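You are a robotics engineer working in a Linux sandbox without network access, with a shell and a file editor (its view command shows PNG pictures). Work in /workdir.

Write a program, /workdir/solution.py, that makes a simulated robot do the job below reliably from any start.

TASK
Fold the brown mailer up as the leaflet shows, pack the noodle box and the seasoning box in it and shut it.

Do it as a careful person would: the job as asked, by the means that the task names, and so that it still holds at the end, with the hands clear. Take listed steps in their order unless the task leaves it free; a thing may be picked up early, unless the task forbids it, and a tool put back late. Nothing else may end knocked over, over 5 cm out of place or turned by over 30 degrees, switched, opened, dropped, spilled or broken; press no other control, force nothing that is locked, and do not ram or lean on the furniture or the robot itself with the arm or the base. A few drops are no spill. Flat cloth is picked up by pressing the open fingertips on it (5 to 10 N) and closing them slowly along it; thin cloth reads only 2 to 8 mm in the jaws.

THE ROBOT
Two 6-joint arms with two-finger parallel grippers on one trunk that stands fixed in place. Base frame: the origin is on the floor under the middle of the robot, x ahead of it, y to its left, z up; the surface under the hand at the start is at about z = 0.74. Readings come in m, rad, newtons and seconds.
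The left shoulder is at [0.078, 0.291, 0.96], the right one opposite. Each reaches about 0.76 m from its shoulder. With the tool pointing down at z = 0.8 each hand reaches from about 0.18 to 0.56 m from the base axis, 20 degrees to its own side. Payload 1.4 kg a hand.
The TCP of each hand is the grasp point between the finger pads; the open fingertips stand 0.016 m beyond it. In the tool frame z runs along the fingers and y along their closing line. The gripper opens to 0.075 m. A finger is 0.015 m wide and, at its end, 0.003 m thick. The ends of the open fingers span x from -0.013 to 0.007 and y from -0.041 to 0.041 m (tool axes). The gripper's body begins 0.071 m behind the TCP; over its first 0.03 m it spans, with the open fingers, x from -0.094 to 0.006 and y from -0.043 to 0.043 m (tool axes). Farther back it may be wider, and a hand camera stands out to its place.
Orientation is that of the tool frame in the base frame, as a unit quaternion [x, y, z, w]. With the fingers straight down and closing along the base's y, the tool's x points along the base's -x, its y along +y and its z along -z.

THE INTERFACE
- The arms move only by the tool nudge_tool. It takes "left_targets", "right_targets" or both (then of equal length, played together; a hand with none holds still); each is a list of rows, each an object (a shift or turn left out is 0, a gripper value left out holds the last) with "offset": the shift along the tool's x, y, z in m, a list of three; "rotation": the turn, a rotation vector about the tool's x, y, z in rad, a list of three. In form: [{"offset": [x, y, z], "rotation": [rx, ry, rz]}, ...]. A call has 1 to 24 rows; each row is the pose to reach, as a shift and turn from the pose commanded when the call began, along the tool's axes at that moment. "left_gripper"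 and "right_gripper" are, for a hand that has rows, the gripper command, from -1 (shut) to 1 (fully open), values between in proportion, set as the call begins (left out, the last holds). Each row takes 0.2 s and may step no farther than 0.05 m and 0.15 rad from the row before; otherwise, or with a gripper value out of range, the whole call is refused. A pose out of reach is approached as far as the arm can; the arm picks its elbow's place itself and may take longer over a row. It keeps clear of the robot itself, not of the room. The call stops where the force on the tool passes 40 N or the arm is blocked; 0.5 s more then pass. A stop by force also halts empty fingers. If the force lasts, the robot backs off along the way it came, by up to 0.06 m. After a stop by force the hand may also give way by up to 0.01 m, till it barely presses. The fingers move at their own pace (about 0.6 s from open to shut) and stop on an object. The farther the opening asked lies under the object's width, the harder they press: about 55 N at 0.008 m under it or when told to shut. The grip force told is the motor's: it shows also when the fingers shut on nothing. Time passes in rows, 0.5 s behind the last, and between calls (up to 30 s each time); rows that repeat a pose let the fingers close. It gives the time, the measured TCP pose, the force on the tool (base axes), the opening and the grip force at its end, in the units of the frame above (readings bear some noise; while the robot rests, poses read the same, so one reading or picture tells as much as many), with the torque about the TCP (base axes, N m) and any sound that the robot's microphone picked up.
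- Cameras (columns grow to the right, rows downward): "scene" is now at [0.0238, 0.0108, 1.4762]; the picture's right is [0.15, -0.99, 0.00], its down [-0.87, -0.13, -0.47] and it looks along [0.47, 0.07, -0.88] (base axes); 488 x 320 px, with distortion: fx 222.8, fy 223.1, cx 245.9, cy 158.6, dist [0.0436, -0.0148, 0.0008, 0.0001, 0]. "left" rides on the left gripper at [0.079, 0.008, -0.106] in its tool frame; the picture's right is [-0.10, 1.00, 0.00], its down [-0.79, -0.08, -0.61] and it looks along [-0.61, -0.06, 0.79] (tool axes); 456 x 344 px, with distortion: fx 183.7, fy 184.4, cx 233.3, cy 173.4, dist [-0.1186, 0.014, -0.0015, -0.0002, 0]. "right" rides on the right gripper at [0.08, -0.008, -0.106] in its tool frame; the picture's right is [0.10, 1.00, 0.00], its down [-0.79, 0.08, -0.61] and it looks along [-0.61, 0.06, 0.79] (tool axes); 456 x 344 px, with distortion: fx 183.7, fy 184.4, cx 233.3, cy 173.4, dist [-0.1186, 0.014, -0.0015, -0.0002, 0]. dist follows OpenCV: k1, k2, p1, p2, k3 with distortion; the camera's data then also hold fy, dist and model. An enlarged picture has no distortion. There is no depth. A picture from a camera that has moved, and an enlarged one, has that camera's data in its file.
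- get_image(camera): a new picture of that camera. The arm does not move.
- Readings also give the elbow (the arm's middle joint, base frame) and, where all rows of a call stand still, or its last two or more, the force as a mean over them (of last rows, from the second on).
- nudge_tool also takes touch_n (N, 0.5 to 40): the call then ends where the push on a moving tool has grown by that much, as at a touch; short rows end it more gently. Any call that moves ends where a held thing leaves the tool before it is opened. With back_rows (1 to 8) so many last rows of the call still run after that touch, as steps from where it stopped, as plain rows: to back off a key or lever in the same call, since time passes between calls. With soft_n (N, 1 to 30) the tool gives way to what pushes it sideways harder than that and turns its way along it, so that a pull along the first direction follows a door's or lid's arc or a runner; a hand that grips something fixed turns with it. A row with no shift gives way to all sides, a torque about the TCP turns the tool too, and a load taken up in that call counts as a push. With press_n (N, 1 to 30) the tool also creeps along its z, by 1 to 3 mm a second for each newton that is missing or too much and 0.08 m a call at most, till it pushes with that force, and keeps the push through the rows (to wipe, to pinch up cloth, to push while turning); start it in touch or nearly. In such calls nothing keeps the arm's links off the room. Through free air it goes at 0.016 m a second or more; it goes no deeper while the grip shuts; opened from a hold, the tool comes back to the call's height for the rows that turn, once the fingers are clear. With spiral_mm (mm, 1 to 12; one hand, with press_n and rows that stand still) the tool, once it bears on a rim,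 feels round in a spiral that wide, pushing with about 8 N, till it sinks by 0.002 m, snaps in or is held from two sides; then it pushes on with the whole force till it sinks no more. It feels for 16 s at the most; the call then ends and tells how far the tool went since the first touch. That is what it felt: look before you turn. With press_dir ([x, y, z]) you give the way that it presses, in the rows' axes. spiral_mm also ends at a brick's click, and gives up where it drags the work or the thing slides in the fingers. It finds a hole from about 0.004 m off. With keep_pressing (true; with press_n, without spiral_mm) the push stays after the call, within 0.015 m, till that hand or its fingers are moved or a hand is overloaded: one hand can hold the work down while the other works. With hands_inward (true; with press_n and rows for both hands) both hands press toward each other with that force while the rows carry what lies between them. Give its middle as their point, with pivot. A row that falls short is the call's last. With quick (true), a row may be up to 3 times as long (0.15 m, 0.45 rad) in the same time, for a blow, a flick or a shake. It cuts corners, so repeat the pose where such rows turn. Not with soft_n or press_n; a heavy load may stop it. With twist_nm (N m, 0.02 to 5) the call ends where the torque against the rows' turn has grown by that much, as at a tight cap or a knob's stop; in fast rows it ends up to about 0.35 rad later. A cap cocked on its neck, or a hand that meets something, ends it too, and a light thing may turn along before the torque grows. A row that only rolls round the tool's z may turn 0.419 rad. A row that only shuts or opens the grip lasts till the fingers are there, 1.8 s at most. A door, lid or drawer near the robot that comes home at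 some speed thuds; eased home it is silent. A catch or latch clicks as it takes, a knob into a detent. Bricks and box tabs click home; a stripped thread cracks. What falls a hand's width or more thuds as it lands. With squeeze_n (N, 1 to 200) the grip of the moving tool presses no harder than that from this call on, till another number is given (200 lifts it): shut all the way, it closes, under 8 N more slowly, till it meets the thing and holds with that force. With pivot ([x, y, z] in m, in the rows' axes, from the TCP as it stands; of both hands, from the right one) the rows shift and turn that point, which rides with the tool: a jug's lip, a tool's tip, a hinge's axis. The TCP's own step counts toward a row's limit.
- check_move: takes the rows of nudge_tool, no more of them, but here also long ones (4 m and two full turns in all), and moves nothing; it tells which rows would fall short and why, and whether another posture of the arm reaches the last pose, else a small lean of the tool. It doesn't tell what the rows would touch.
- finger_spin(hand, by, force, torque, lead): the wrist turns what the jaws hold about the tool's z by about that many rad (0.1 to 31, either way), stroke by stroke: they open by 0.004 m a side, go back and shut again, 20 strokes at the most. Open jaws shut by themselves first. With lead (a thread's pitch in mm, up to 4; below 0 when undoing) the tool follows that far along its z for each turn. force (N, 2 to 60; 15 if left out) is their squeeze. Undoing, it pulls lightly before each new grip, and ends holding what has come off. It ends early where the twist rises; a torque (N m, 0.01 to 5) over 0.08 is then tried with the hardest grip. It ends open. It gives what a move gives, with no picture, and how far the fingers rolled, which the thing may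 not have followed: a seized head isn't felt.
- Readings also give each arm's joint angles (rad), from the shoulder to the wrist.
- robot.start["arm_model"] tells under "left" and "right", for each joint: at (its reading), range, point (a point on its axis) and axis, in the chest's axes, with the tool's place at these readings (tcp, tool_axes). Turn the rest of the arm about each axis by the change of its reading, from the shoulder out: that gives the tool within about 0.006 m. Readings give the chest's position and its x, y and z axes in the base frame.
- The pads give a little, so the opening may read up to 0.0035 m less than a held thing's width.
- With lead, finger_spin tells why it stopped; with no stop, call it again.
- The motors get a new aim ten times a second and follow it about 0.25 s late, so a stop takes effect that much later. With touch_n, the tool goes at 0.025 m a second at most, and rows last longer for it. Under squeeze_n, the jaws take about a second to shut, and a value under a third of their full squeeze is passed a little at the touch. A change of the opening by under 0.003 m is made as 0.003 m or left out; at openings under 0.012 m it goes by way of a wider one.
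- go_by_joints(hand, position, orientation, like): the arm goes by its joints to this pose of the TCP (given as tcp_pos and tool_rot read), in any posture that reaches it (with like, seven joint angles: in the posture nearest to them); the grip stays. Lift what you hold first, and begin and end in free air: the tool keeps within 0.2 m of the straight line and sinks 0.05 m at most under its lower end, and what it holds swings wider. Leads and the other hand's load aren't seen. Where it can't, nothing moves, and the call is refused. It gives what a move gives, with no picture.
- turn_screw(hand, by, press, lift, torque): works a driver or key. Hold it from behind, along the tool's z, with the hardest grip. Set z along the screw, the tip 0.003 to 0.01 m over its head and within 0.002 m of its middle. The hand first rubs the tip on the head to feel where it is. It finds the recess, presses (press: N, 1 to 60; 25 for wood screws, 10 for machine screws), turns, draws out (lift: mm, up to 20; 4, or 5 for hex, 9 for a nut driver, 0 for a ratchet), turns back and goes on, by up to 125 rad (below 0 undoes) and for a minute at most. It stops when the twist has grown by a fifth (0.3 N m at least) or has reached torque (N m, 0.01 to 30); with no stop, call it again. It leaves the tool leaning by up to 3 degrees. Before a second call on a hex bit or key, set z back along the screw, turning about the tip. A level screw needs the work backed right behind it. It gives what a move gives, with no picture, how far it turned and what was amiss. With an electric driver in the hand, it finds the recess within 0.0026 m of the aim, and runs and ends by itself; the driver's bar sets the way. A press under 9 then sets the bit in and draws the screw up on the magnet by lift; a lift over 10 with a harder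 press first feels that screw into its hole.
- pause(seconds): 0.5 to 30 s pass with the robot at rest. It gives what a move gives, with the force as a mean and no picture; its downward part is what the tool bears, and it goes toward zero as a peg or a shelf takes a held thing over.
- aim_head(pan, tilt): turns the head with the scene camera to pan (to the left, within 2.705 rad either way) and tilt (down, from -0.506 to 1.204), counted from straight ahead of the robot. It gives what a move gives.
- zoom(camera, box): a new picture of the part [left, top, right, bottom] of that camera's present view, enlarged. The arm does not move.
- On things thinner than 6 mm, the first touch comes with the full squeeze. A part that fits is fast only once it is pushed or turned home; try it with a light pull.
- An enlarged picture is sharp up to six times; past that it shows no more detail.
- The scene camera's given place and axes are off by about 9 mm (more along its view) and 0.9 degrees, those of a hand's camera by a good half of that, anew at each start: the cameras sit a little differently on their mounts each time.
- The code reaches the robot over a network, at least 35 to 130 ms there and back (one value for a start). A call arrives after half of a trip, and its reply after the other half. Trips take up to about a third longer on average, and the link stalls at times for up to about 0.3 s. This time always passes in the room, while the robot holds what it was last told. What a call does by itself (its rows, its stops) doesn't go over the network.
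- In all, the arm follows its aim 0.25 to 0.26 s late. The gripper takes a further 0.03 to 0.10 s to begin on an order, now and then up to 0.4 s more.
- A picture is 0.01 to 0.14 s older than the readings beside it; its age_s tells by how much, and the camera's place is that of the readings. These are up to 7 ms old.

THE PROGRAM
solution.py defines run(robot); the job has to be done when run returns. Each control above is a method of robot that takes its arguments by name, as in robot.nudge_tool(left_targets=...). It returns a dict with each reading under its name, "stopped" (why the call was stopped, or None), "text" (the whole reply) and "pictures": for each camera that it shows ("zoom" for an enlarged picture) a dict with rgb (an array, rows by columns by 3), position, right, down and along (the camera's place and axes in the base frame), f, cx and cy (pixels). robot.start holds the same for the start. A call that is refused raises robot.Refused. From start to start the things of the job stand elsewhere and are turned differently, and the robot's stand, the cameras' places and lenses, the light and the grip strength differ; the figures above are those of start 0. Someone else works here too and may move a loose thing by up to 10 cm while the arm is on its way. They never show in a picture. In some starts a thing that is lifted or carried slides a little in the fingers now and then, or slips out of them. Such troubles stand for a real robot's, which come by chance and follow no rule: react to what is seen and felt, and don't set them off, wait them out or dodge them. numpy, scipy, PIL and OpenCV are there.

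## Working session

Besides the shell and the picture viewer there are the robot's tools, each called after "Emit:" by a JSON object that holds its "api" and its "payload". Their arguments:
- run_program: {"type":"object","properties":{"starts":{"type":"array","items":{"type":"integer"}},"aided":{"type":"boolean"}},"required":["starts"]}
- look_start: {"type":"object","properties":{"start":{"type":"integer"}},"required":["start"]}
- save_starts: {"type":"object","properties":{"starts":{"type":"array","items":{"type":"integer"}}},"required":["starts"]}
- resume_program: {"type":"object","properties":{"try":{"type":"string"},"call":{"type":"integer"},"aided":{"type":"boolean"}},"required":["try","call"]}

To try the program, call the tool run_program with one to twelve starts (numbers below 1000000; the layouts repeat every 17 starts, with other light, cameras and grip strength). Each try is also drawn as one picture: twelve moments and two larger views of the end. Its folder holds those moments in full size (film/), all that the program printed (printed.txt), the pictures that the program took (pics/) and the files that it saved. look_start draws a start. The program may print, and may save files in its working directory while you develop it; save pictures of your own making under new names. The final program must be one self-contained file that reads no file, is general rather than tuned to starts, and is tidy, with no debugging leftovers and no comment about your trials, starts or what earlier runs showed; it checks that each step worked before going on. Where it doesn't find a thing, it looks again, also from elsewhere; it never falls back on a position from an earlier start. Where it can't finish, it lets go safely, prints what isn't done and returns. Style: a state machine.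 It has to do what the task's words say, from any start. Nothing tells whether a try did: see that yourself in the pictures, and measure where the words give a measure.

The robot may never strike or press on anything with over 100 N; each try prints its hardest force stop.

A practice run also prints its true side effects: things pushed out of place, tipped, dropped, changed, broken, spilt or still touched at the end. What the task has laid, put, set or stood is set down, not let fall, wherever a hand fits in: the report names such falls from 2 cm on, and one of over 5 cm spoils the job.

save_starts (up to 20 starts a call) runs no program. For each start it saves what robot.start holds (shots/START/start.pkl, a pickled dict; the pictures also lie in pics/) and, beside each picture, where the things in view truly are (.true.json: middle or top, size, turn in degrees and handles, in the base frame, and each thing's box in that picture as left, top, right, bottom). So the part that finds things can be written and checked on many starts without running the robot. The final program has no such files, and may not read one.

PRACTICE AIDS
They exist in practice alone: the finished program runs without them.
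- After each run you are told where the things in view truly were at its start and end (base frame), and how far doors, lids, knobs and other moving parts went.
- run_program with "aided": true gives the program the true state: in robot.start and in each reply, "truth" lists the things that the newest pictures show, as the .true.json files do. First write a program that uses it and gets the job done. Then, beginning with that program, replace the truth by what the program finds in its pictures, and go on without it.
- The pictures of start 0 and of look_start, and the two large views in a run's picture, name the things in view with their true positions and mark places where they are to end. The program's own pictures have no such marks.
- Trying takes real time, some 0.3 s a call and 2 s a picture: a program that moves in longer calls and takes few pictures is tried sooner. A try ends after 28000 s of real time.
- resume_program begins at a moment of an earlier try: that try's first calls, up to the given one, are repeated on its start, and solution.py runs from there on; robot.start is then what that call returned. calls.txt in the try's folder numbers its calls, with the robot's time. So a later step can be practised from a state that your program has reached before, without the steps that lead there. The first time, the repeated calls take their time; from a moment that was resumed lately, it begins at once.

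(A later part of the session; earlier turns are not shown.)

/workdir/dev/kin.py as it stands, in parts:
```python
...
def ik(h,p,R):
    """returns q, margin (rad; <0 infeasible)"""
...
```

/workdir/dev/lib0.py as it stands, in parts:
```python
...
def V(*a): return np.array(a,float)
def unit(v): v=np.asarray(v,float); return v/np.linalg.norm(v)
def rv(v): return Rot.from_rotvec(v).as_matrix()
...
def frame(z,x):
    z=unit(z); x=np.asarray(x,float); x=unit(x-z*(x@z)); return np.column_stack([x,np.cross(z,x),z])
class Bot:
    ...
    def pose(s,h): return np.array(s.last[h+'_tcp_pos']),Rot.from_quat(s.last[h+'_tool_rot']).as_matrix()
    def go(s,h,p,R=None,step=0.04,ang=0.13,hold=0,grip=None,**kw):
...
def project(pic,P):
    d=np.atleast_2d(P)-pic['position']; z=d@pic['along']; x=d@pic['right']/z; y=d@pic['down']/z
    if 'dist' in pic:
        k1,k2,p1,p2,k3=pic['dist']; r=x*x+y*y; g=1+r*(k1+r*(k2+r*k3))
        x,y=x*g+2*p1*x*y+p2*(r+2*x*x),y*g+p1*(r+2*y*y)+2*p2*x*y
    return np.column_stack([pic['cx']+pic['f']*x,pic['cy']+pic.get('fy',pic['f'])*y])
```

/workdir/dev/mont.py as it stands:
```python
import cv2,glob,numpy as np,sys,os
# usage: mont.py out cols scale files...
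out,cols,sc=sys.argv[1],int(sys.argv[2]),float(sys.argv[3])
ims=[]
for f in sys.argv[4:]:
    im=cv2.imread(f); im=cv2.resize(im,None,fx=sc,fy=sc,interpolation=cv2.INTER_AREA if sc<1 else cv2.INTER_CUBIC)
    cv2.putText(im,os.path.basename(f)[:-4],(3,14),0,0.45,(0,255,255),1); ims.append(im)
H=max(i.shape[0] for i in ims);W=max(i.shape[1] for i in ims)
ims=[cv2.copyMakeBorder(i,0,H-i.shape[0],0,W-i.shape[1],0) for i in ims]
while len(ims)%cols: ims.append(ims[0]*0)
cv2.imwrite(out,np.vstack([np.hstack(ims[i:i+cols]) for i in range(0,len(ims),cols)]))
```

```bash
cd /workdir; d=$(ls -d runs/* | tail -1); ls $d; cat > /tmp/a.py <<E
exec(open('dev/lib0.py').read());exec(open('dev/kin.py').read())
out=pickle.load(open('$d/out.pkl','rb'));ims=[]
for pic,(p,R),w in out:
    S=1.5
    im=cv2.resize(pic['rgb'][:,:,::-1],None,fx=S,fy=S,interpolation=cv2.INTER_CUBIC)
    im=(255*(im/255.)**0.7).astype(np.uint8)
    for x in np.arange(-0.1,0.101,0.02):
      for z in np.arange(-0.16,0.021,0.02):
        loc=V(x,0,z) if abs(R[:,1]@unit(p-pic['position']))>0.7 else V(0,x,z)
        u=(project(pic,p+R@loc)[0]+0.5)*S; cv2.circle(im,tuple(u.astype(int)),3 if np.linalg.norm(loc)<1e-6 else 1,(0,0,255),-1)
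    ims.append(im)
cv2.imwrite('/tmp/m1.png',np.vstack([np.hstack(ims[:2]),np.hstack(ims[-2:])]))
E
python3 /tmp/a.py
```

```text
calls.txt
film
film.png
out.pkl
pics
printed.txt
solution.py
```

View /tmp/m1.png

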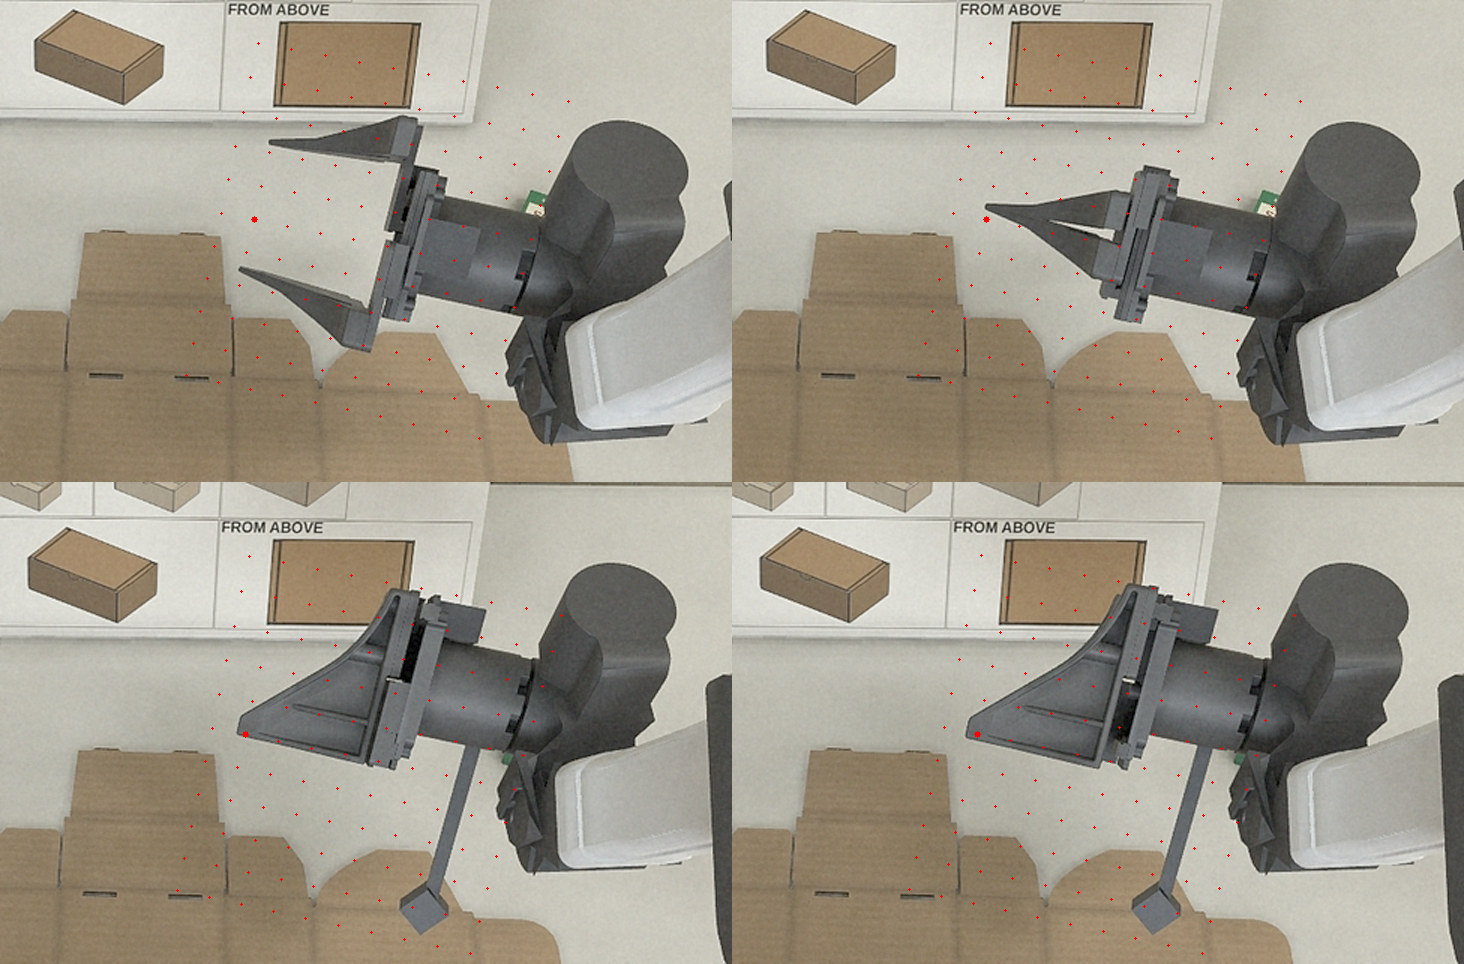

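```bash
cd /workdir; cat >> dev/lib0.py <<'E'
SHORT={'front wall':'F','back wall':'B','lid':'Lid','tuck flap':'T'}
for _s in('left','right'):
    for _n,_k in(('front ear','fe'),('back ear','be'),('outer wall','o'),('wall top','t'),('inner wall','i'),('lid wing','w')): SHORT[_s+' '+_n]=_s[0].upper()+_k
def truth(r):
    t=r.get('truth') or []
    return {x['name']:x for x in (t['things'] if isinstance(t,dict) else t)}
def tstr(r):
    T=truth(r); m=T.get('brown mailer')
    s='' if not m else 'M%s y%s t%s '%(m['centre'],m['yaw'],m.get('tilt'))
    return s+' '.join('%s=%.0f'%(SHORT[n[13:]],t['now']) for n,t in sorted(T.items()) if 'now' in t and abs(t['now'])>0.9)
def mframe(r):
    m=truth(r)['brown mailer']; a=np.radians(m['yaw'])
    return V(*m['centre'][:2],0.74),rv([0,0,a])
E
cat > dev/e2.py <<'E'
def run(robot):
    b=Bot(robot); c,M=mframe(robot.start)
    W=lambda x,y,z: c+M@V(x,y,z)/1000
    def tip(h,P,R,**k):
        r=b.go(h,P-0.016*R[:,2],R,**k); p,Q=b.pose(h)
        print(h[0],'cmd',(M.T@(P-c)*1000).round(1),'got',(M.T@(p+0.016*Q[:,2]-c)*1000).round(1),'F',M.T@r[h+'_contact_force'],tstr(r))
    def zoom(P,w=50):
        u,v=project(sc,P)[0]; robot.zoom(camera='scene',box=[int(u-w),int(v-w*.66),int(u+w),int(v+w*.66)])
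    sc=robot.start['pictures']['scene']
    RL=frame(M@V(0.3,0,-1),M@V(0,-1,0))
    tip('left',W(-30,0,40),RL,grip=-1)
    for z in (15,8,4,0,-4,-8,-12): tip('left',W(-30,0,z),RL)
    RR=frame(M@V(-0.6,0,-1),M@V(0,-1,0))
    print(ik('right',W(250,0,16),RR))
    tip('right',W(250,0,40),RR,grip=-1)
    for z in (15,8,4,0,-4,-8): tip('right',W(250,0,z),RR)
    zoom(W(200,0,0))
    for x in (240,235,230,225,220): tip('right',W(x,0,-6),RR)
    zoom(W(200,0,0))
    for x,z in ((220,0),(220,6),(219,12),(217,20),(210,30),(190,35),(160,40)): tip('right',W(x,0,z),RR)
    zoom(W(150,0,0),70)
E
cat dev/lib0.py dev/kin.py dev/e2.py > solution.py
```

```text
(no output)
```

Emit:
{"api": "run_program", "payload": {"starts": [10], "aided": true}}

```text
start 10: the program ran to its end; ended at 23 s after 30 calls; force stops 0; side effects: kit box is still touched; picture: runs/005_start10/film.png
truly, at the start (base frame, m): brown mailer middle [0.329, 0.057, 0.741], turned -78.0 degrees; noodle box middle [0.385, 0.446, 0.751], turned 109.0 degrees; brown mailer inside top [0.333, 0.058, 0.743], turned -78.0 degrees; seasoning box middle [0.288, -0.23, 0.749], turned 1.0 degrees; brown mailer right outer wall middle [0.355, -0.07, 0.741], turned to -0.0 degrees (shut 90.0, open 0.0); brown mailer right wall top middle [0.362, -0.104, 0.741], turned to 0.0 degrees (shut 90.0, open 0.0); brown mailer left back ear middle [0.392, 0.194, 0.741], turned to 0.0 degrees (shut 90.0, open 0.0); brown mailer right front ear middle [0.266, -0.079, 0.741], turned to -0.0 degrees (shut 90.0, open 0.0); brown mailer left wall top middle [0.296, 0.219, 0.741], turned to 0.0 degrees (shut 90.0, open 0.0); brown mailer left outer wall middle [0.303, 0.185, 0.741], turned to -0.0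 degrees (shut 90.0, open 0.0); brown mailer left inner wall middle [0.289, 0.252, 0.741], turned to 0.0 degrees (shut 90.0, open 0.0); brown mailer right inner wall middle [0.369, -0.138, 0.741], turned to 0.0 degrees (shut 90.0, open 0.0); brown mailer right back ear middle [0.441, -0.044, 0.741], turned to 0.0 degrees (shut 90.0, open 0.0); brown mailer left lid wing middle [0.484, 0.201, 0.741], turned to 0.0 degrees (shut 90.0, open 0.0); brown mailer front wall middle [0.241, 0.039, 0.741], turned to 0.0 degrees (shut 90.0, open 0.0); brown mailer left front ear middle [0.218, 0.158, 0.741], turned to -0.0 degrees (shut 90.0, open 0.0)
truly, at the end (base frame, m): brown mailer middle [0.329, 0.056, 0.741], turned -78.0 degrees; noodle box middle [0.385, 0.446, 0.751], turned 109.0 degrees; brown mailer inside top [0.333, 0.057, 0.743], turned -78.0 degrees; seasoning box middle [0.288, -0.23, 0.749], turned 1.0 degrees; brown mailer right wall top middle [0.362, -0.105, 0.742], turned to -0.0 degrees (shut 90.0, open 0.0); brown mailer right inner wall middle [0.369, -0.139, 0.742], turned to -0.0 degrees (shut 90.0, open 0.0); brown mailer right outer wall middle [0.355, -0.071, 0.741], turned to 0.0 degrees (shut 90.0, open 0.0); brown mailer left outer wall middle [0.303, 0.184, 0.741], turned to 0.0 degrees (shut 90.0, open 0.0); brown mailer front wall middle [0.241, 0.038, 0.741], turned to 0.0 degrees (shut 90.0, open 0.0); brown mailer back wall middle [0.418, 0.074, 0.741], turned to 0.0 degrees (shut 90.0, open 0.0); brown mailer right front ear middle [0.266, -0.08, 0.742], turned to 0.0 degrees (shut 90.0, open 0.0); brown mailer right back ear middle [0.441, -0.045, 0.742], turned to 0.0 degrees (shut 90.0, open 0.0); brown mailer left front ear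 middle [0.217, 0.157, 0.742], turned to 0.0 degrees (shut 90.0, open 0.0); brown mailer left back ear middle [0.392, 0.193, 0.742], turned to 0.0 degrees (shut 90.0, open 0.0); brown mailer left wall top middle [0.296, 0.218, 0.742], turned to -0.0 degrees (shut 90.0, open 0.0); brown mailer left inner wall middle [0.289, 0.251, 0.742], turned to -0.0 degrees (shut 90.0, open 0.0)
truly, parts that move: brown mailer right outer wall turns from 90 (shut) to 0 (open) degrees: -0 at the start, -0 to -0 on the way, 0 at the end; brown mailer right wall top turns from 90 (shut) to 0 (open) degrees: 0 at the start, 0 to 0 on the way, -0 at the end; brown mailer left back ear turns from 90 (shut) to 0 (open) degrees: 0 at the start, 0 to 0 on the way, 0 at the end; brown mailer right front ear turns from 90 (shut) to 0 (open) degrees: -0 at the start, -0 to -0 on the way, 0 at the end; brown mailer left wall top turns from 90 (shut) to 0 (open) degrees: 0 at the start, 0 to 0 on the way, -0 at the end; brown mailer left outer wall turns from 90 (shut) to 0 (open) degrees: -0 at the start, -0 to -0 on the way, 0 at the end; brown mailer left inner wall turns from 90 (shut) to 0 (open) degrees: 0 at the start, 0 to 0 on the way, -0 at the end; brown mailer right inner wall turns from 90 (shut) to 0 (open) degrees: 0 at the start, 0 to 0 on the way, -0 at the end
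0 
l cmd [-30.  -0.  -4.] got [-31.4  -1.3   0.5] F [-2.899   0.3095 13.6   ] M[0.329, 0.057, 0.741] y-78.0 t0 
l cmd [-30.  -0.  -8.] got [-31.6  -2.   -0.5] F [-7.7396  0.6228 24.5   ] M[0.329, 0.057, 0.741] y-78.0 t0 
l cmd [-30.  -0. -12.] got [-32.1  -2.9  -2.3] F [-10.976    2.2308  30.    ] M[0.329, 0.057, 0.741] y-78.0 t0 
(array([ 0.099 ,  0.784 ,  1.7909,  0.6327,  1.034 , -0.1286]), np.float64(0.9022755521870385))
r cmd [250.  -0.  40.] got [252.1  -3.5  37.9] F [-0.7754 -4.129   0.5   ] M[0.329, 0.057, 0.741] y-78.0 t0 
r cmd [250.  -0.  15.] got [250.4  -3.9  15.6] F [-0.0293  0.8241  0.8   ] M[0.329, 0.057, 0.741] y-78.0 t0 
r cmd [250.  -0.   8.] got [251.3  -2.    7.8] F [-0.576  -2.2289  1.6   ] M[0.329, 0.057, 0.741] y-78.0 t0 
r cmd [250.  -0.   4.] got [251.2  -1.5   3.8] F [-0.1824 -3.7439  3.3   ] M[0.329, 0.057, 0.741] y-78.0 t0 
r cmd [250.  -0.   0.] got [250.3  -1.6   3.7] F [ 0.8766 -2.1288  7.6   ] M[0.329, 0.057, 0.741] y-78.0 t0 
r cmd [250.  -0.  -4.] got [250.3  -1.8   3.2] F [ 3.8356 -0.713  14.2   ] M[0.329, 0.057, 0.741] y-78.0 t0 
r cmd [250.  -0.  -8.] got [250.   -2.1   2.8] F [ 6.0976 -0.1715 20.5   ] M[0.329, 0.057, 0.741] y-78.0 t0 
r cmd [240.  -0.  -6.] got [247.9  -4.1   2. ] F [14.3008  1.8675 21.7   ] M[0.329, 0.057, 0.741] y-78.0 t0 
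r cmd [235.  -0.  -6.] got [247.6  -5.5   1.5] F [16.3719 -0.4129 27.2   ] M[0.329, 0.057, 0.741] y-78.0 t0 
r cmd [230.   0.  -6.] got [246.8  -6.2   1.2] F [19.4264  2.4138 30.    ] M[0.329, 0.057, 0.741] y-78.0 t0 
r cmd [225.  -0.  -6.] got [246.2  -7.7  -0.7] F [20.8104  1.7107 30.5   ] M[0.329, 0.057, 0.741] y-78.0 t0 
r cmd [220.  -0.  -6.] got [246.   -8.6  -1.7] F [22.2838  1.9086 30.8   ] M[0.329, 0.057, 0.741] y-78.0 t0 
r cmd [220.  -0.   0.] got [245.9  -5.8   1. ] F [20.6172  0.3205 25.7   ] M[0.329, 0.057, 0.741] y-78.0 t0 
r cmd [220.  -0.   6.] got [246.4  -3.7   2.1] F [17.5934  0.0431 18.9   ] M[0.329, 0.056, 0.741] y-78.0 t0 
r cmd [219.  -0.  12.] got [222.2  -2.1   9.5] F [ 1.5603  2.5309 -0.1   ] M[0.329, 0.056, 0.741] y-78.0 t0 
r cmd [217.  -0.  20.] got [219.7  -0.4  15.9] F [ 0.2434  0.6639 -2.6   ] M[0.329, 0.056, 0.741] y-78.0 t0 
r cmd [210.  -0.  30.] got [212.3   0.6  26.4] F [-0.2665  0.6701 -3.4   ] M[0.329, 0.056, 0.741] y-78.0 t0 
r cmd [190.   0.  35.] got [193.1  -2.   31.1] F [-0.3691  3.5544 -2.3   ] M[0.329, 0.056, 0.741] y-78.0 t0 
r cmd [160.   0.  40.] got [162.3  -3.3  36.2] F [ 0.0075  3.8833 -2.2   ] M[0.329, 0.056, 0.741] y-78.0 t0
```

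```bash
cd /workdir; d=$(ls -d runs/* | tail -1); cat $d/printed.txt; python3 dev/mont.py /tmp/m1.png 3 1 $d/pics/*zoom.png
```

```text
l cmd [-30.  -0.  40.] got [-37.1  -4.2  41.7] F [ 0.2934 -0.0624  1.5   ] M[0.329, 0.057, 0.741] y-78.0 t0 
l cmd [-30.  -0.  15.] got [-34.4  -2.2  17.1] F [ 0.6639 -0.2434  1.1   ] M[0.329, 0.057, 0.741] y-78.0 t0 
l cmd [-30.  -0.   8.] got [-32.5   0.3  10.3] F [-0.5184  0.9281  1.2   ] M[0.329, 0.057, 0.741] y-78.0 t0 
l cmd [-30.  -0.   4.] got [-32.5  -0.2   5.4] F [-0.4721 -1.7399  2.1   ] M[0.329, 0.057, 0.741] y-78.0 t0 
l cmd [-30.  -0.   0.] got [-32.3   0.2   1.4] F [-0.1602 -0.2727  2.    ] M[0.329, 0.057, 0.741] y-78.0 t0 
l cmd [-30.  -0.  -4.] got [-31.4  -1.3   0.5] F [-2.899   0.3095 13.6   ] M[0.329, 0.057, 0.741] y-78.0 t0 
l cmd [-30.  -0.  -8.] got [-31.6  -2.   -0.5] F [-7.7396  0.6228 24.5   ] M[0.329, 0.057, 0.741] y-78.0 t0 
l cmd [-30.  -0. -12.] got [-32.1  -2.9  -2.3] F [-10.976    2.2308  30.    ] M[0.329, 0.057, 0.741] y-78.0 t0 
(array([ 0.099 ,  0.784 ,  1.7909,  0.6327,  1.034 , -0.1286]), np.float64(0.9022755521870385))
r cmd [250.  -0.  40.] got [252.1  -3.5  37.9] F [-0.7754 -4.129   0.5   ] M[0.329, 0.057, 0.741] y-78.0 t0 
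r cmd [250.  -0.  15.] got [250.4  -3.9  15.6] F [-0.0293  0.8241  0.8   ] M[0.329, 0.057, 0.741] y-78.0 t0 
r cmd [250.  -0.   8.] got [251.3  -2.    7.8] F [-0.576  -2.2289  1.6   ] M[0.329, 0.057, 0.741] y-78.0 t0 
r cmd [250.  -0.   4.] got [251.2  -1.5   3.8] F [-0.1824 -3.7439  3.3   ] M[0.329, 0.057, 0.741] y-78.0 t0 
r cmd [250.  -0.   0.] got [250.3  -1.6   3.7] F [ 0.8766 -2.1288  7.6   ] M[0.329, 0.057, 0.741] y-78.0 t0 
r cmd [250.  -0.  -4.] got [250.3  -1.8   3.2] F [ 3.8356 -0.713  14.2   ] M[0.329, 0.057, 0.741] y-78.0 t0 
r cmd [250.  -0.  -8.] got [250.   -2.1   2.8] F [ 6.0976 -0.1715 20.5   ] M[0.329, 0.057, 0.741] y-78.0 t0 
r cmd [240.  -0.  -6.] got [247.9  -4.1   2. ] F [14.3008  1.8675 21.7   ] M[0.329, 0.057, 0.741] y-78.0 t0 
r cmd [235.  -0.  -6.] got [247.6  -5.5   1.5] F [16.3719 -0.4129 27.2   ] M[0.329, 0.057, 0.741] y-78.0 t0 
r cmd [230.   0.  -6.] got [246.8  -6.2   1.2] F [19.4264  2.4138 30.    ] M[0.329, 0.057, 0.741] y-78.0 t0 
r cmd [225.  -0.  -6.] got [246.2  -7.7  -0.7] F [20.8104  1.7107 30.5   ] M[0.329, 0.057, 0.741] y-78.0 t0 
r cmd [220.  -0.  -6.] got [246.   -8.6  -1.7] F [22.2838  1.9086 30.8   ] M[0.329, 0.057, 0.741] y-78.0 t0 
r cmd [220.  -0.   0.] got [245.9  -5.8   1. ] F [20.6172  0.3205 25.7   ] M[0.329, 0.057, 0.741] y-78.0 t0 
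r cmd [220.  -0.   6.] got [246.4  -3.7   2.1] F [17.5934  0.0431 18.9   ] M[0.329, 0.056, 0.741] y-78.0 t0 
r cmd [219.  -0.  12.] got [222.2  -2.1   9.5] F [ 1.5603  2.5309 -0.1   ] M[0.329, 0.056, 0.741] y-78.0 t0 
r cmd [217.  -0.  20.] got [219.7  -0.4  15.9] F [ 0.2434  0.6639 -2.6   ] M[0.329, 0.056, 0.741] y-78.0 t0 
r cmd [210.  -0.  30.] got [212.3   0.6  26.4] F [-0.2665  0.6701 -3.4   ] M[0.329, 0.056, 0.741] y-78.0 t0 
r cmd [190.   0.  35.] got [193.1  -2.   31.1] F [-0.3691  3.5544 -2.3   ] M[0.329, 0.056, 0.741] y-78.0 t0 
r cmd [160.   0.  40.] got [162.3  -3.3  36.2] F [ 0.0075  3.8833 -2.2   ] M[0.329, 0.056, 0.741] y-78.0 t0 
```

View /tmp/m1.png

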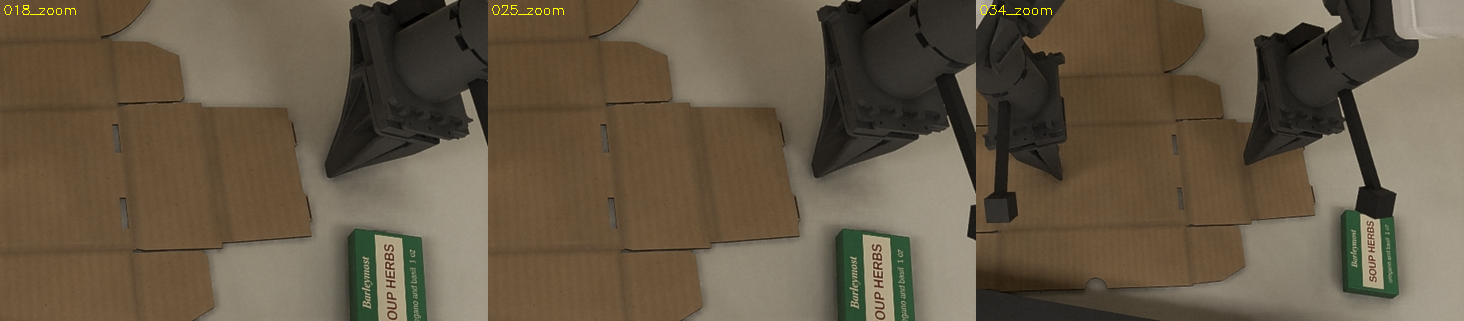

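```bash
cd /workdir; cat >> dev/lib0.py <<'E'
_LOG=open('log.txt','a')
def log(*a): print(*a,file=_LOG,flush=True)
E
cat > dev/e2.py <<'E'
def run(robot):
    t0=time.time()
    b=Bot(robot); c,M=mframe(robot.start)
    W=lambda x,y,z: c+M@V(x,y,z)/1000
    def here(h): p,Q=b.pose(h); return M.T@(p+0.016*Q[:,2]-c)*1000
    def tip(h,P,R,**k):
        r=b.go(h,P-0.016*R[:,2],R,**k)
        log(h[0],(M.T@(P-c)*1000).round(1),here(h).round(1),'F',(M.T@r[h+'_contact_force']).round(0),tstr(r)[22:],r['stopped'] or '')
    def zoom(P,w=50):
        u,v=project(sc,P)[0]; robot.zoom(camera='scene',box=[int(u-w),int(v-w*.66),int(u+w),int(v+w*.66)])
    sc=robot.start['pictures']['scene']
    RL=frame(M@V(0.3,0,-1),M@V(0,-1,0))
    tip('left',W(-30,0,40),RL,grip=-1)
    for z in (10,-5): tip('left',W(-30,0,z),RL)
    RR=frame(M@V(-0.6,0,-1),M@V(0,-1,0))
    tip('right',W(245,0,40),RR,grip=-1)
    for z in (15,8,4,2): tip('right',W(245,0,z),RR)
    for x in (240,235,230,225,220): tip('right',W(x,0,3),RR)
    zoom(W(200,0,0))
    for x,z in ((220,6),(220,9),(219,12),(218,16),(217,20),(210,30),(190,35),(160,40)): tip('right',W(x,0,z),RR)
    zoom(W(150,0,0),70)
    log(time.time()-t0)
E
cat dev/lib0.py dev/kin.py dev/e2.py > solution.py
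```

```text
(no output)
```

Emit:
{"api": "run_program", "payload": {"starts": [10], "aided": true}}

```text
start 10: the program ran to its end; ended at 19 s after 23 calls; force stops 0; side effects: kit box is still touched; picture: runs/006_start10/film.png
truly, at the start (base frame, m): brown mailer middle [0.329, 0.057, 0.741], turned -78.0 degrees; noodle box middle [0.385, 0.446, 0.751], turned 109.0 degrees; brown mailer inside top [0.333, 0.058, 0.743], turned -78.0 degrees; seasoning box middle [0.288, -0.23, 0.749], turned 1.0 degrees; brown mailer right outer wall middle [0.355, -0.07, 0.741], turned to -0.0 degrees (shut 90.0, open 0.0); brown mailer right wall top middle [0.362, -0.104, 0.741], turned to 0.0 degrees (shut 90.0, open 0.0); brown mailer left back ear middle [0.392, 0.194, 0.741], turned to 0.0 degrees (shut 90.0, open 0.0); brown mailer right front ear middle [0.266, -0.079, 0.741], turned to -0.0 degrees (shut 90.0, open 0.0); brown mailer left wall top middle [0.296, 0.219, 0.741], turned to 0.0 degrees (shut 90.0, open 0.0); brown mailer left outer wall middle [0.303, 0.185, 0.741], turned to -0.0 degrees (shut 90.0, open 0.0); brown mailer left inner wall middle [0.289, 0.252, 0.741], turned to 0.0 degrees (shut 90.0, open 0.0); brown mailer right inner wall middle [0.369, -0.138, 0.741], turned to 0.0 degrees (shut 90.0, open 0.0); brown mailer right back ear middle [0.441, -0.044, 0.741], turned to 0.0 degrees (shut 90.0, open 0.0); brown mailer left lid wing middle [0.484, 0.201, 0.741], turned to 0.0 degrees (shut 90.0, open 0.0); brown mailer front wall middle [0.241, 0.039, 0.741], turned to 0.0 degrees (shut 90.0, open 0.0); brown mailer left front ear middle [0.218, 0.158, 0.741], turned to -0.0 degrees (shut 90.0,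 open 0.0)
truly, at the end (base frame, m): brown mailer middle [0.329, 0.057, 0.741], turned -78.0 degrees; noodle box middle [0.385, 0.446, 0.751], turned 109.0 degrees; brown mailer inside top [0.333, 0.057, 0.743], turned -78.0 degrees; seasoning box middle [0.288, -0.23, 0.749], turned 1.0 degrees; brown mailer right wall top middle [0.362, -0.105, 0.742], turned to -0.0 degrees (shut 90.0, open 0.0); brown mailer right outer wall middle [0.355, -0.071, 0.741], turned to 0.0 degrees (shut 90.0, open 0.0); brown mailer right inner wall middle [0.369, -0.139, 0.742], turned to -0.0 degrees (shut 90.0, open 0.0); brown mailer left outer wall middle [0.303, 0.184, 0.741], turned to 0.0 degrees (shut 90.0, open 0.0); brown mailer front wall middle [0.241, 0.039, 0.742], turned to 0.0 degrees (shut 90.0, open 0.0); brown mailer back wall middle [0.418, 0.075, 0.741], turned to 0.0 degrees (shut 90.0, open 0.0); brown mailer right front ear middle [0.266, -0.08, 0.742], turned to 0.0 degrees (shut 90.0, open 0.0); brown mailer right back ear middle [0.441, -0.044, 0.742], turned to 0.0 degrees (shut 90.0, open 0.0); brown mailer left front ear middle [0.218, 0.158, 0.742], turned to 0.0 degrees (shut 90.0, open 0.0); brown mailer left back ear middle [0.392, 0.193, 0.742], turned to 0.0 degrees (shut 90.0, open 0.0); brown mailer left wall top middle [0.296, 0.218, 0.742], turned to -0.0 degrees (shut 90.0, open 0.0); brown mailer left inner wall middle [0.289, 0.252, 0.742], turned to -0.0 degrees (shut 90.0, open 0.0)
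truly, parts that move: brown mailer right outer wall turns from 90 (shut) to 0 (open) degrees: -0 at the start, -0 to -0 on the way, 0 at the end; brown mailer right wall top turns from 90 (shut) to 0 (open) degrees: 0 at the start, 0 to 0 on the way, -0 at the end; brown mailer left back ear turns from 90 (shut) to 0 (open) degrees: 0 at the start, 0 to 0 on the way, 0 at the end; brown mailer right front ear turns from 90 (shut) to 0 (open) degrees: -0 at the start, -0 to -0 on the way, 0 at the end; brown mailer left wall top turns from 90 (shut) to 0 (open) degrees: 0 at the start, 0 to 0 on the way, -0 at the end; brown mailer left outer wall turns from 90 (shut) to 0 (open) degrees: -0 at the start, -0 to -0 on the way, 0 at the end; brown mailer left inner wall turns from 90 (shut) to 0 (open) degrees: 0 at the start, 0 to 0 on the way, -0 at the end; brown mailer right inner wall turns from 90 (shut) to 0 (open) degrees: 0 at the start, 0 to 0 on the way, -0 at the end
```

```bash
cd /workdir; d=$(ls -d runs/* | tail -1); cat $d/log.txt; python3 dev/mont.py /tmp/m1.png 2 1 $d/pics/*zoom.png
```

```text
l [-30.  -0.  40.] [-37.1  -4.2  41.7] F [ 0. -0.  2.]  y-78.0 t0  
l [-30.  -0.  10.] [-35.   -3.2  12.1] F [ 1. -0.  1.]  y-78.0 t0  
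l [-30.  -0.  -5.] [-32.8  -2.9   0.4] F [-7. -0. 14.]  y-78.0 t0  
r [245.   0.  40.] [246.8  -2.   42.5] F [-1. -4.  1.]  y-78.0 t0  
r [245.   0.  15.] [245.9  -3.   18.2] F [ 0. -1.  2.]  y-78.0 t0  
r [245.   0.   8.] [245.6  -0.1  10.3] F [-0. -1.  2.]  y-78.0 t0  
r [245.   0.   4.] [245.9  -0.1   5.8] F [ 0. -1.  2.]  y-78.0 t0  
r [245.   0.   2.] [246.   -0.1   4. ] F [-0. -1.  3.]  y-78.0 t0  
r [240.  -0.   3.] [243.9  -0.5   4. ] F [7. 3. 6.]  y-78.0 t0  
r [235.  -0.   3.] [243.4  -0.9   3.5] F [10.  3. 10.]  y-78.0 t0  
r [230.   0.   3.] [242.9  -1.1   3. ] F [12.  2. 13.]  y-78.0 t0  
r [225.  -0.   3.] [242.2  -1.6   3. ] F [14.  2. 15.]  y-78.0 t0  
r [220.  -0.   3.] [241.5  -2.4   2.4] F [16.  3. 18.]  y-78.0 t0  
r [220.  -0.   6.] [241.6  -2.2   2.7] F [16.  2. 15.]  y-78.0 t0  
r [220.  -0.   9.] [223.4  -1.6   8.4] F [-1.  1.  2.]  y-78.0 t0  
r [219.  -0.  12.] [221.4  -0.6   9.4] F [ 1. -2. -1.]  y-78.0 t0  
r [218.   0.  16.] [219.6  -0.5  12.2] F [-0.  0. -3.]  y-78.0 t0  
r [217.  -0.  20.] [218.9  -0.6  16.5] F [-0.  2. -3.]  y-78.0 t0  
r [210.  -0.  30.] [211.2  -0.   25.9] F [ 1.  1. -3.]  y-78.0 t0  
r [190.   0.  35.] [191.9  -3.2  32.6] F [-0.  4. -3.]  y-78.0 t0  
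r [160.   0.  40.] [161.1  -3.4  37.2] F [-1.  1. -2.]  y-78.0 t0  
29.792952060699463
```

View /tmp/m1.png

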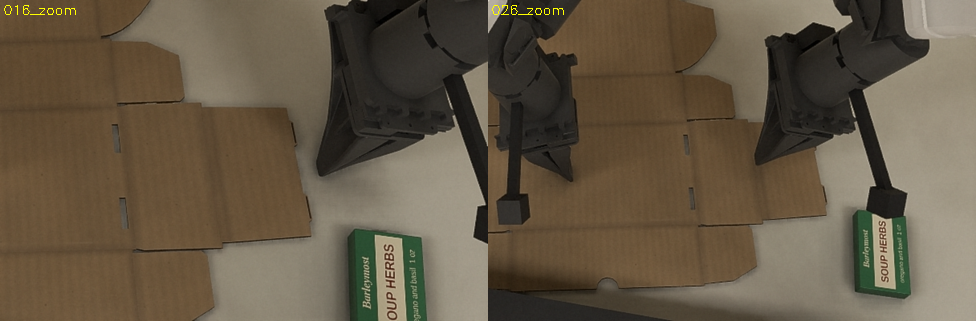

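```bash
cd /workdir; cat > dev/e2.py <<'E'
def run(robot):
    t0=time.time()
    b=Bot(robot); c,M=mframe(robot.start)
    W=lambda x,y,z: c+M@V(x,y,z)/1000
    def here(h): p,Q=b.pose(h); return M.T@(p+0.016*Q[:,2]-c)*1000
    def tip(h,P,R,**k):
        r=b.go(h,P-0.016*R[:,2],R,**k)
        log(h[0],(M.T@(P-c)*1000).round(1),here(h).round(1),'F',(M.T@r[h+'_contact_force']).round(0),tstr(r)[22:],r['stopped'] or '')
        return r
    def zoom(P,w=50):
        u,v=project(sc,P)[0]; robot.zoom(camera='scene',box=[int(u-w),int(v-w*.66),int(u+w),int(v+w*.66)])
    sc=robot.start['pictures']['scene']
    RL=frame(M@V(0.3,0,-1),M@V(0,-1,0))
    tip('left',W(-30,0,40),RL,grip=-1)
    for z in (10,-5): tip('left',W(-30,0,z),RL)
    for lean in (0.6,0.15):
        RR=frame(M@V(-lean,0,-1),M@V(0,-1,0))
        tip('right',W(245,0,40),RR,grip=-1)
        for z in (8,3): tip('right',W(245,0,z),RR)
        r=tip('right',W(222,0,3),RR,step=0.0015,press_n=1,press_dir=(RR.T@V(0,0,-1)).tolist())
        log([l for l in r['text'].split('\n') if not l.startswith(('left','right_','chest','head'))])
        zoom(W(200,0,0))
        for x,z in ((222,6),(222,9),(221,12),(220,16),(217,25),(210,35)): tip('right',W(x,0,z),RR)
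        if truth(b.last)['brown mailer right outer wall']['now']>5: break
    zoom(W(150,0,0),70)
    log(time.time()-t0)
E
cat dev/lib0.py dev/kin.py dev/e2.py > solution.py
```

```text
(no output)
```

Emit:
{"api": "run_program", "payload": {"starts": [10], "aided": true}}

```text
start 10: the program ran to its end; ended at 27 s after 26 calls; force stops 0; side effects: kit box is still touched; picture: runs/007_start10/film.png
truly, at the start (base frame, m): brown mailer middle [0.329, 0.057, 0.741], turned -78.0 degrees; noodle box middle [0.385, 0.446, 0.751], turned 109.0 degrees; brown mailer inside top [0.333, 0.058, 0.743], turned -78.0 degrees; seasoning box middle [0.288, -0.23, 0.749], turned 1.0 degrees; brown mailer right outer wall middle [0.355, -0.07, 0.741], turned to -0.0 degrees (shut 90.0, open 0.0); brown mailer right wall top middle [0.362, -0.104, 0.741], turned to 0.0 degrees (shut 90.0, open 0.0); brown mailer left back ear middle [0.392, 0.194, 0.741], turned to 0.0 degrees (shut 90.0, open 0.0); brown mailer right front ear middle [0.266, -0.079, 0.741], turned to -0.0 degrees (shut 90.0, open 0.0); brown mailer left wall top middle [0.296, 0.219, 0.741], turned to 0.0 degrees (shut 90.0, open 0.0); brown mailer left outer wall middle [0.303, 0.185, 0.741], turned to -0.0 degrees (shut 90.0, open 0.0); brown mailer left inner wall middle [0.289, 0.252, 0.741], turned to 0.0 degrees (shut 90.0, open 0.0); brown mailer right inner wall middle [0.369, -0.138, 0.741], turned to 0.0 degrees (shut 90.0, open 0.0); brown mailer right back ear middle [0.441, -0.044, 0.741], turned to 0.0 degrees (shut 90.0, open 0.0); brown mailer left lid wing middle [0.484, 0.201, 0.741], turned to 0.0 degrees (shut 90.0, open 0.0); brown mailer front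 wall middle [0.241, 0.039, 0.741], turned to 0.0 degrees (shut 90.0, open 0.0); brown mailer left front ear middle [0.218, 0.158, 0.741], turned to -0.0 degrees (shut 90.0, open 0.0)
truly, at the end (base frame, m): brown mailer middle [0.329, 0.057, 0.741], turned -78.0 degrees; noodle box middle [0.385, 0.446, 0.751], turned 109.0 degrees; brown mailer inside top [0.333, 0.058, 0.743], turned -78.0 degrees; seasoning box middle [0.288, -0.23, 0.749], turned 1.0 degrees; brown mailer right inner wall middle [0.369, -0.138, 0.742], turned to -0.0 degrees (shut 90.0, open 0.0); brown mailer right wall top middle [0.362, -0.105, 0.742], turned to -0.0 degrees (shut 90.0, open 0.0); brown mailer right outer wall middle [0.355, -0.071, 0.742], turned to 0.0 degrees (shut 90.0, open 0.0); brown mailer left outer wall middle [0.303, 0.184, 0.741], turned to 0.0 degrees (shut 90.0, open 0.0); brown mailer front wall middle [0.241, 0.039, 0.741], turned to 0.0 degrees (shut 90.0, open 0.0); brown mailer back wall middle [0.418, 0.075, 0.741], turned to 0.0 degrees (shut 90.0, open 0.0); brown mailer left front ear middle [0.218, 0.158, 0.742], turned to 0.0 degrees (shut 90.0, open 0.0); brown mailer left back ear middle [0.392, 0.193, 0.741], turned to 0.0 degrees (shut 90.0, open 0.0); brown mailer left wall top middle [0.296, 0.218, 0.742], turned to -0.0 degrees (shut 90.0, open 0.0); brown mailer right back ear middle [0.441, -0.044, 0.742], turned to 0.0 degrees (shut 90.0, open 0.0); brown mailer right front ear middle [0.266, -0.08, 0.742], turned to 0.0 degrees (shut 90.0, open 0.0); brown mailer left inner wall middle [0.289, 0.252, 0.742], turned to -0.0 degrees (shut 90.0, open 0.0)
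truly, parts that move: brown mailer right outer wall turns from 90 (shut) to 0 (open) degrees: -0 at the start, -0 to -0 on the way, 0 at the end; brown mailer right wall top turns from 90 (shut) to 0 (open) degrees: 0 at the start, 0 to 0 on the way, -0 at the end; brown mailer left back ear turns from 90 (shut) to 0 (open) degrees: 0 at the start, 0 to 0 on the way, 0 at the end; brown mailer right front ear turns from 90 (shut) to 0 (open) degrees: -0 at the start, -0 to -0 on the way, 0 at the end; brown mailer left wall top turns from 90 (shut) to 0 (open) degrees: 0 at the start, 0 to 0 on the way, -0 at the end; brown mailer left outer wall turns from 90 (shut) to 0 (open) degrees: -0 at the start, -0 to -0 on the way, 0 at the end; brown mailer left inner wall turns from 90 (shut) to 0 (open) degrees: 0 at the start, 0 to 0 on the way, -0 at the end; brown mailer right inner wall turns from 90 (shut) to 0 (open) degrees: 0 at the start, 0 to 0 on the way, -0 at the end
```

```bash
cd /workdir; d=$(ls -d runs/* | tail -1); cat $d/log.txt; python3 dev/mont.py /tmp/m1.png 3 1 $d/pics/*zoom.png
```

```text
l [-30.  -0.  40.] [-37.1  -4.2  41.7] F [ 0. -0.  2.]  y-78.0 t0  
l [-30.  -0.  10.] [-35.   -3.2  12.1] F [ 1. -0.  1.]  y-78.0 t0  
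l [-30.  -0.  -5.] [-32.8  -2.9   0.4] F [-7. -0. 14.]  y-78.0 t0  
r [245.   0.  40.] [246.8  -2.   42.5] F [-1. -4.  1.]  y-78.0 t0  
r [245.   0.   8.] [245.8  -3.1  11.8] F [ 1. -1.  2.]  y-78.0 t0  
r [245.   0.   3.] [246.1  -0.9   4.6] F [-1. -3.  2.]  y-78.0 t0  
r [222.  -0.   3.] [228.6  -1.    5.1] F [8. 3. 6.]  y-78.0 t0  
['time_s: 10.7', "right joints allow a turn about the tool's z of: [2.094, -2.094]"]
r [222.  -0.   6.] [228.6  -0.9   5.5] F [6. 4. 3.]  y-78.0 t0  
r [222.  -0.   9.] [228.2  -0.7   6.5] F [ 4.  3. -1.]  y-78.0 t0  
r [221.   0.  12.] [222.7   0.    9.6] F [ 1.  4. -3.]  y-78.0 t0  
r [220.  -0.  16.] [221.6   0.7  14.1] F [ 1.  3. -3.]  y-78.0 t0  
r [217.  -0.  25.] [219.8   1.   22. ] F [ 1.  3. -2.]  y-78.0 t0  
r [210.  -0.  35.] [212.4   0.6  32. ] F [ 0.  1. -3.]  y-78.0 t0  
r [245.   0.  40.] [244.    0.4  39.7] F [-0.  3. -3.]  y-78.0 t0  
r [245.   0.   8.] [244.5  -3.6  13. ] F [1. 1. 2.]  y-78.0 t0  
r [245.   0.   3.] [243.8  -0.5   6.5] F [ 1. -1.  2.]  y-78.0 t0  
r [222.  -0.   3.] [230.9  -0.9   2.2] F [ 5. -1.  5.]  y-78.0 t0  
['time_s: 22.4', "right joints allow a turn about the tool's z of: [1.92, -2.269]"]
r [222.  -0.   6.] [225.   -0.6   4. ] F [ 1. -2.  0.]  y-78.0 t0  
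r [222.  -0.   9.] [223.8  -0.1   5.5] F [ 0. -0. -2.]  y-78.0 t0  
r [221.   0.  12.] [222.3  -0.3   8.2] F [ 1.  0. -3.]  y-78.0 t0  
r [220.  -0.  16.] [221.   -0.2  11.8] F [-1. -0. -4.]  y-78.0 t0  
r [217.  -0.  25.] [218.3   0.2  21.2] F [-0.  1. -3.]  y-78.0 t0  
r [210.  -0.  35.] [211.2   0.8  31.3] F [ 0.  2. -2.]  y-78.0 t0  
38.2841956615448
```

View /tmp/m1.png

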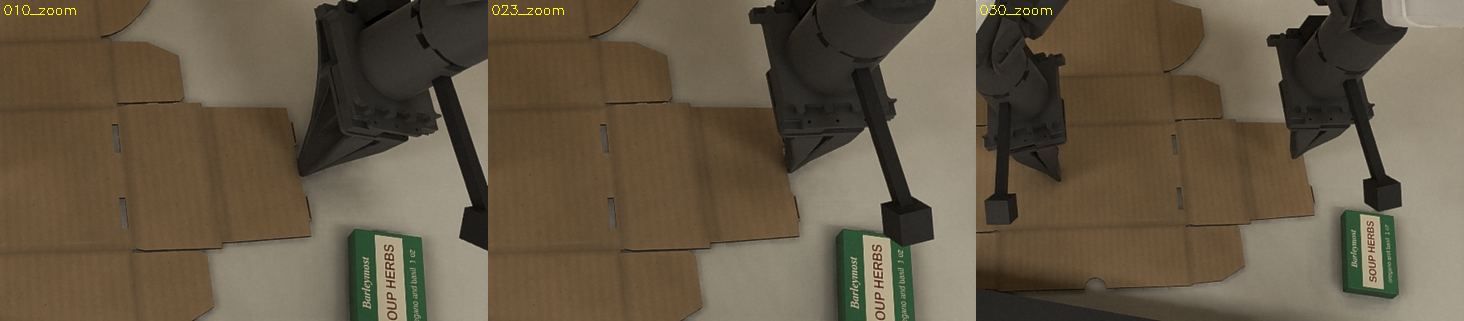

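```bash
cd /workdir; cat > dev/e2.py <<'E'
def run(robot):
    t0=time.time()
    b=Bot(robot); c,M=mframe(robot.start)
    W=lambda x,y,z: c+M@V(x,y,z)/1000
    off={'left':V(0,0,0.016),'right':V(0,0,0.016)}
    def here(h): p,Q=b.pose(h); return M.T@(p+Q@off[h]-c)*1000
    def tip(h,P,R,**k):
        r=b.go(h,P-R@off[h],R,**k)
        log(h[0],(M.T@(P-c)*1000).round(1),here(h).round(1),'F',(M.T@r[h+'_contact_force']).round(0),tstr(r)[22:],r['stopped'] or '')
        return r
    def zoom(P,w=50):
        u,v=project(sc,P)[0]; robot.zoom(camera='scene',box=[int(u-w),int(v-w*.66),int(u+w),int(v+w*.66)])
    sc=robot.start['pictures']['scene']
    RL=frame(M@V(0.3,0,-1),M@V(0,-1,0))
    tip('left',W(-30,0,40),RL,grip=-1)
    for z in (10,-6): tip('left',W(-30,0,z),RL)
    for lean in (0.2,0.5,1.7):
        RR=frame(M@V(-lean,0,-1),M@V(0,-1,0))
        off['right']=V(0,0.0375*np.sign(RR[:,1]@M[:,0]),0.016)
        tip('right',W(240,0,40),RR,grip=1)
        for z in (12,5): tip('right',W(240,0,z),RR)
        r=tip('right',W(240,0,5),RR,hold=6,press_n=3,press_dir=(RR.T@V(0,0,-1)).tolist())
        r=tip('right',W(212,0,5),RR,step=0.0013,press_n=3,press_dir=(RR.T@V(0,0,-1)).tolist())
        zoom(W(200,0,0))
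        for x,z in ((212,8),(212,11),(212,14),(212,17),(212,25),(207,35)): tip('right',W(x,0,z),RR)
        if truth(b.last)['brown mailer right outer wall']['now']>5: break
    zoom(W(150,0,0),70)
    log(time.time()-t0)
E
cat dev/lib0.py dev/kin.py dev/e2.py > solution.py
```

```text
(no output)
```

Emit:
{"api": "run_program", "payload": {"starts": [10], "aided": true}}

```text
start 10: the program ran to its end; ended at 48 s after 40 calls; force stops 0; side effects: kit box is still touched; kit box right inner is still touched; picture: runs/008_start10/film.png
truly, at the start (base frame, m): brown mailer middle [0.329, 0.057, 0.741], turned -78.0 degrees; noodle box middle [0.385, 0.446, 0.751], turned 109.0 degrees; brown mailer inside top [0.333, 0.058, 0.743], turned -78.0 degrees; seasoning box middle [0.288, -0.23, 0.749], turned 1.0 degrees; brown mailer right outer wall middle [0.355, -0.07, 0.741], turned to -0.0 degrees (shut 90.0, open 0.0); brown mailer right wall top middle [0.362, -0.104, 0.741], turned to 0.0 degrees (shut 90.0, open 0.0); brown mailer left back ear middle [0.392, 0.194, 0.741], turned to 0.0 degrees (shut 90.0, open 0.0); brown mailer right front ear middle [0.266, -0.079, 0.741], turned to -0.0 degrees (shut 90.0, open 0.0); brown mailer left wall top middle [0.296, 0.219, 0.741], turned to 0.0 degrees (shut 90.0, open 0.0); brown mailer left outer wall middle [0.303, 0.185, 0.741], turned to -0.0 degrees (shut 90.0, open 0.0); brown mailer left inner wall middle [0.289, 0.252, 0.741], turned to 0.0 degrees (shut 90.0, open 0.0); brown mailer right inner wall middle [0.369, -0.138, 0.741], turned to 0.0 degrees (shut 90.0, open 0.0); brown mailer right back ear middle [0.441, -0.044, 0.741], turned to 0.0 degrees (shut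 90.0, open 0.0); brown mailer left lid wing middle [0.484, 0.201, 0.741], turned to 0.0 degrees (shut 90.0, open 0.0); brown mailer front wall middle [0.241, 0.039, 0.741], turned to 0.0 degrees (shut 90.0, open 0.0); brown mailer left front ear middle [0.218, 0.158, 0.741], turned to -0.0 degrees (shut 90.0, open 0.0)
truly, at the end (base frame, m): brown mailer middle [0.329, 0.057, 0.741], turned -78.0 degrees; noodle box middle [0.385, 0.446, 0.751], turned 109.0 degrees; brown mailer inside top [0.333, 0.058, 0.743], turned -78.0 degrees; seasoning box middle [0.288, -0.23, 0.749], turned 1.0 degrees; brown mailer right inner wall middle [0.368, -0.137, 0.752], turned to 9.2 degrees (shut 90.0, open 0.0); brown mailer right wall top middle [0.362, -0.105, 0.742], turned to 9.0 degrees (shut 90.0, open 0.0); brown mailer left outer wall middle [0.303, 0.184, 0.741], turned to 0.0 degrees (shut 90.0, open 0.0); brown mailer front wall middle [0.241, 0.039, 0.742], turned to 0.1 degrees (shut 90.0, open 0.0); brown mailer back wall middle [0.418, 0.075, 0.741], turned to 0.0 degrees (shut 90.0, open 0.0); brown mailer right outer wall middle [0.355, -0.07, 0.741], turned to -0.0 degrees (shut 90.0, open 0.0); brown mailer left front ear middle [0.217, 0.158, 0.742], turned to 0.0 degrees (shut 90.0, open 0.0); brown mailer left back ear middle [0.392, 0.193, 0.741], turned to 0.0 degrees (shut 90.0, open 0.0); brown mailer left wall top middle [0.296, 0.218, 0.742], turned to -0.0 degrees (shut 90.0, open 0.0); brown mailer right front ear middle [0.266, -0.08, 0.742], turned to -0.0 degrees (shut 90.0, open 0.0); brown mailer right back ear middle [0.441, -0.044, 0.741], turned to 0.0 degrees (shut 90.0, open 0.0); brown mailer left inner wall middle [0.289, 0.252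, 0.742], turned to -0.0 degrees (shut 90.0, open 0.0)
truly, parts that move: brown mailer right outer wall turns from 90 (shut) to 0 (open) degrees: -0 at the start, -0 to 3.1 on the way, -0 at the end; brown mailer right wall top turns from 90 (shut) to 0 (open) degrees: 0 at the start, -0.2 to 9 on the way, 9 at the end; brown mailer left back ear turns from 90 (shut) to 0 (open) degrees: 0 at the start, 0 to 0 on the way, 0 at the end; brown mailer right front ear turns from 90 (shut) to 0 (open) degrees: -0 at the start, -0 to -0 on the way, -0 at the end; brown mailer left wall top turns from 90 (shut) to 0 (open) degrees: 0 at the start, 0 to 0 on the way, -0 at the end; brown mailer left outer wall turns from 90 (shut) to 0 (open) degrees: -0 at the start, -0 to -0 on the way, 0 at the end; brown mailer left inner wall turns from 90 (shut) to 0 (open) degrees: 0 at the start, 0 to 0 on the way, -0 at the end; brown mailer right inner wall turns from 90 (shut) to 0 (open) degrees: 0 at the start, 0 to 9.2 on the way, 9.2 at the end
```

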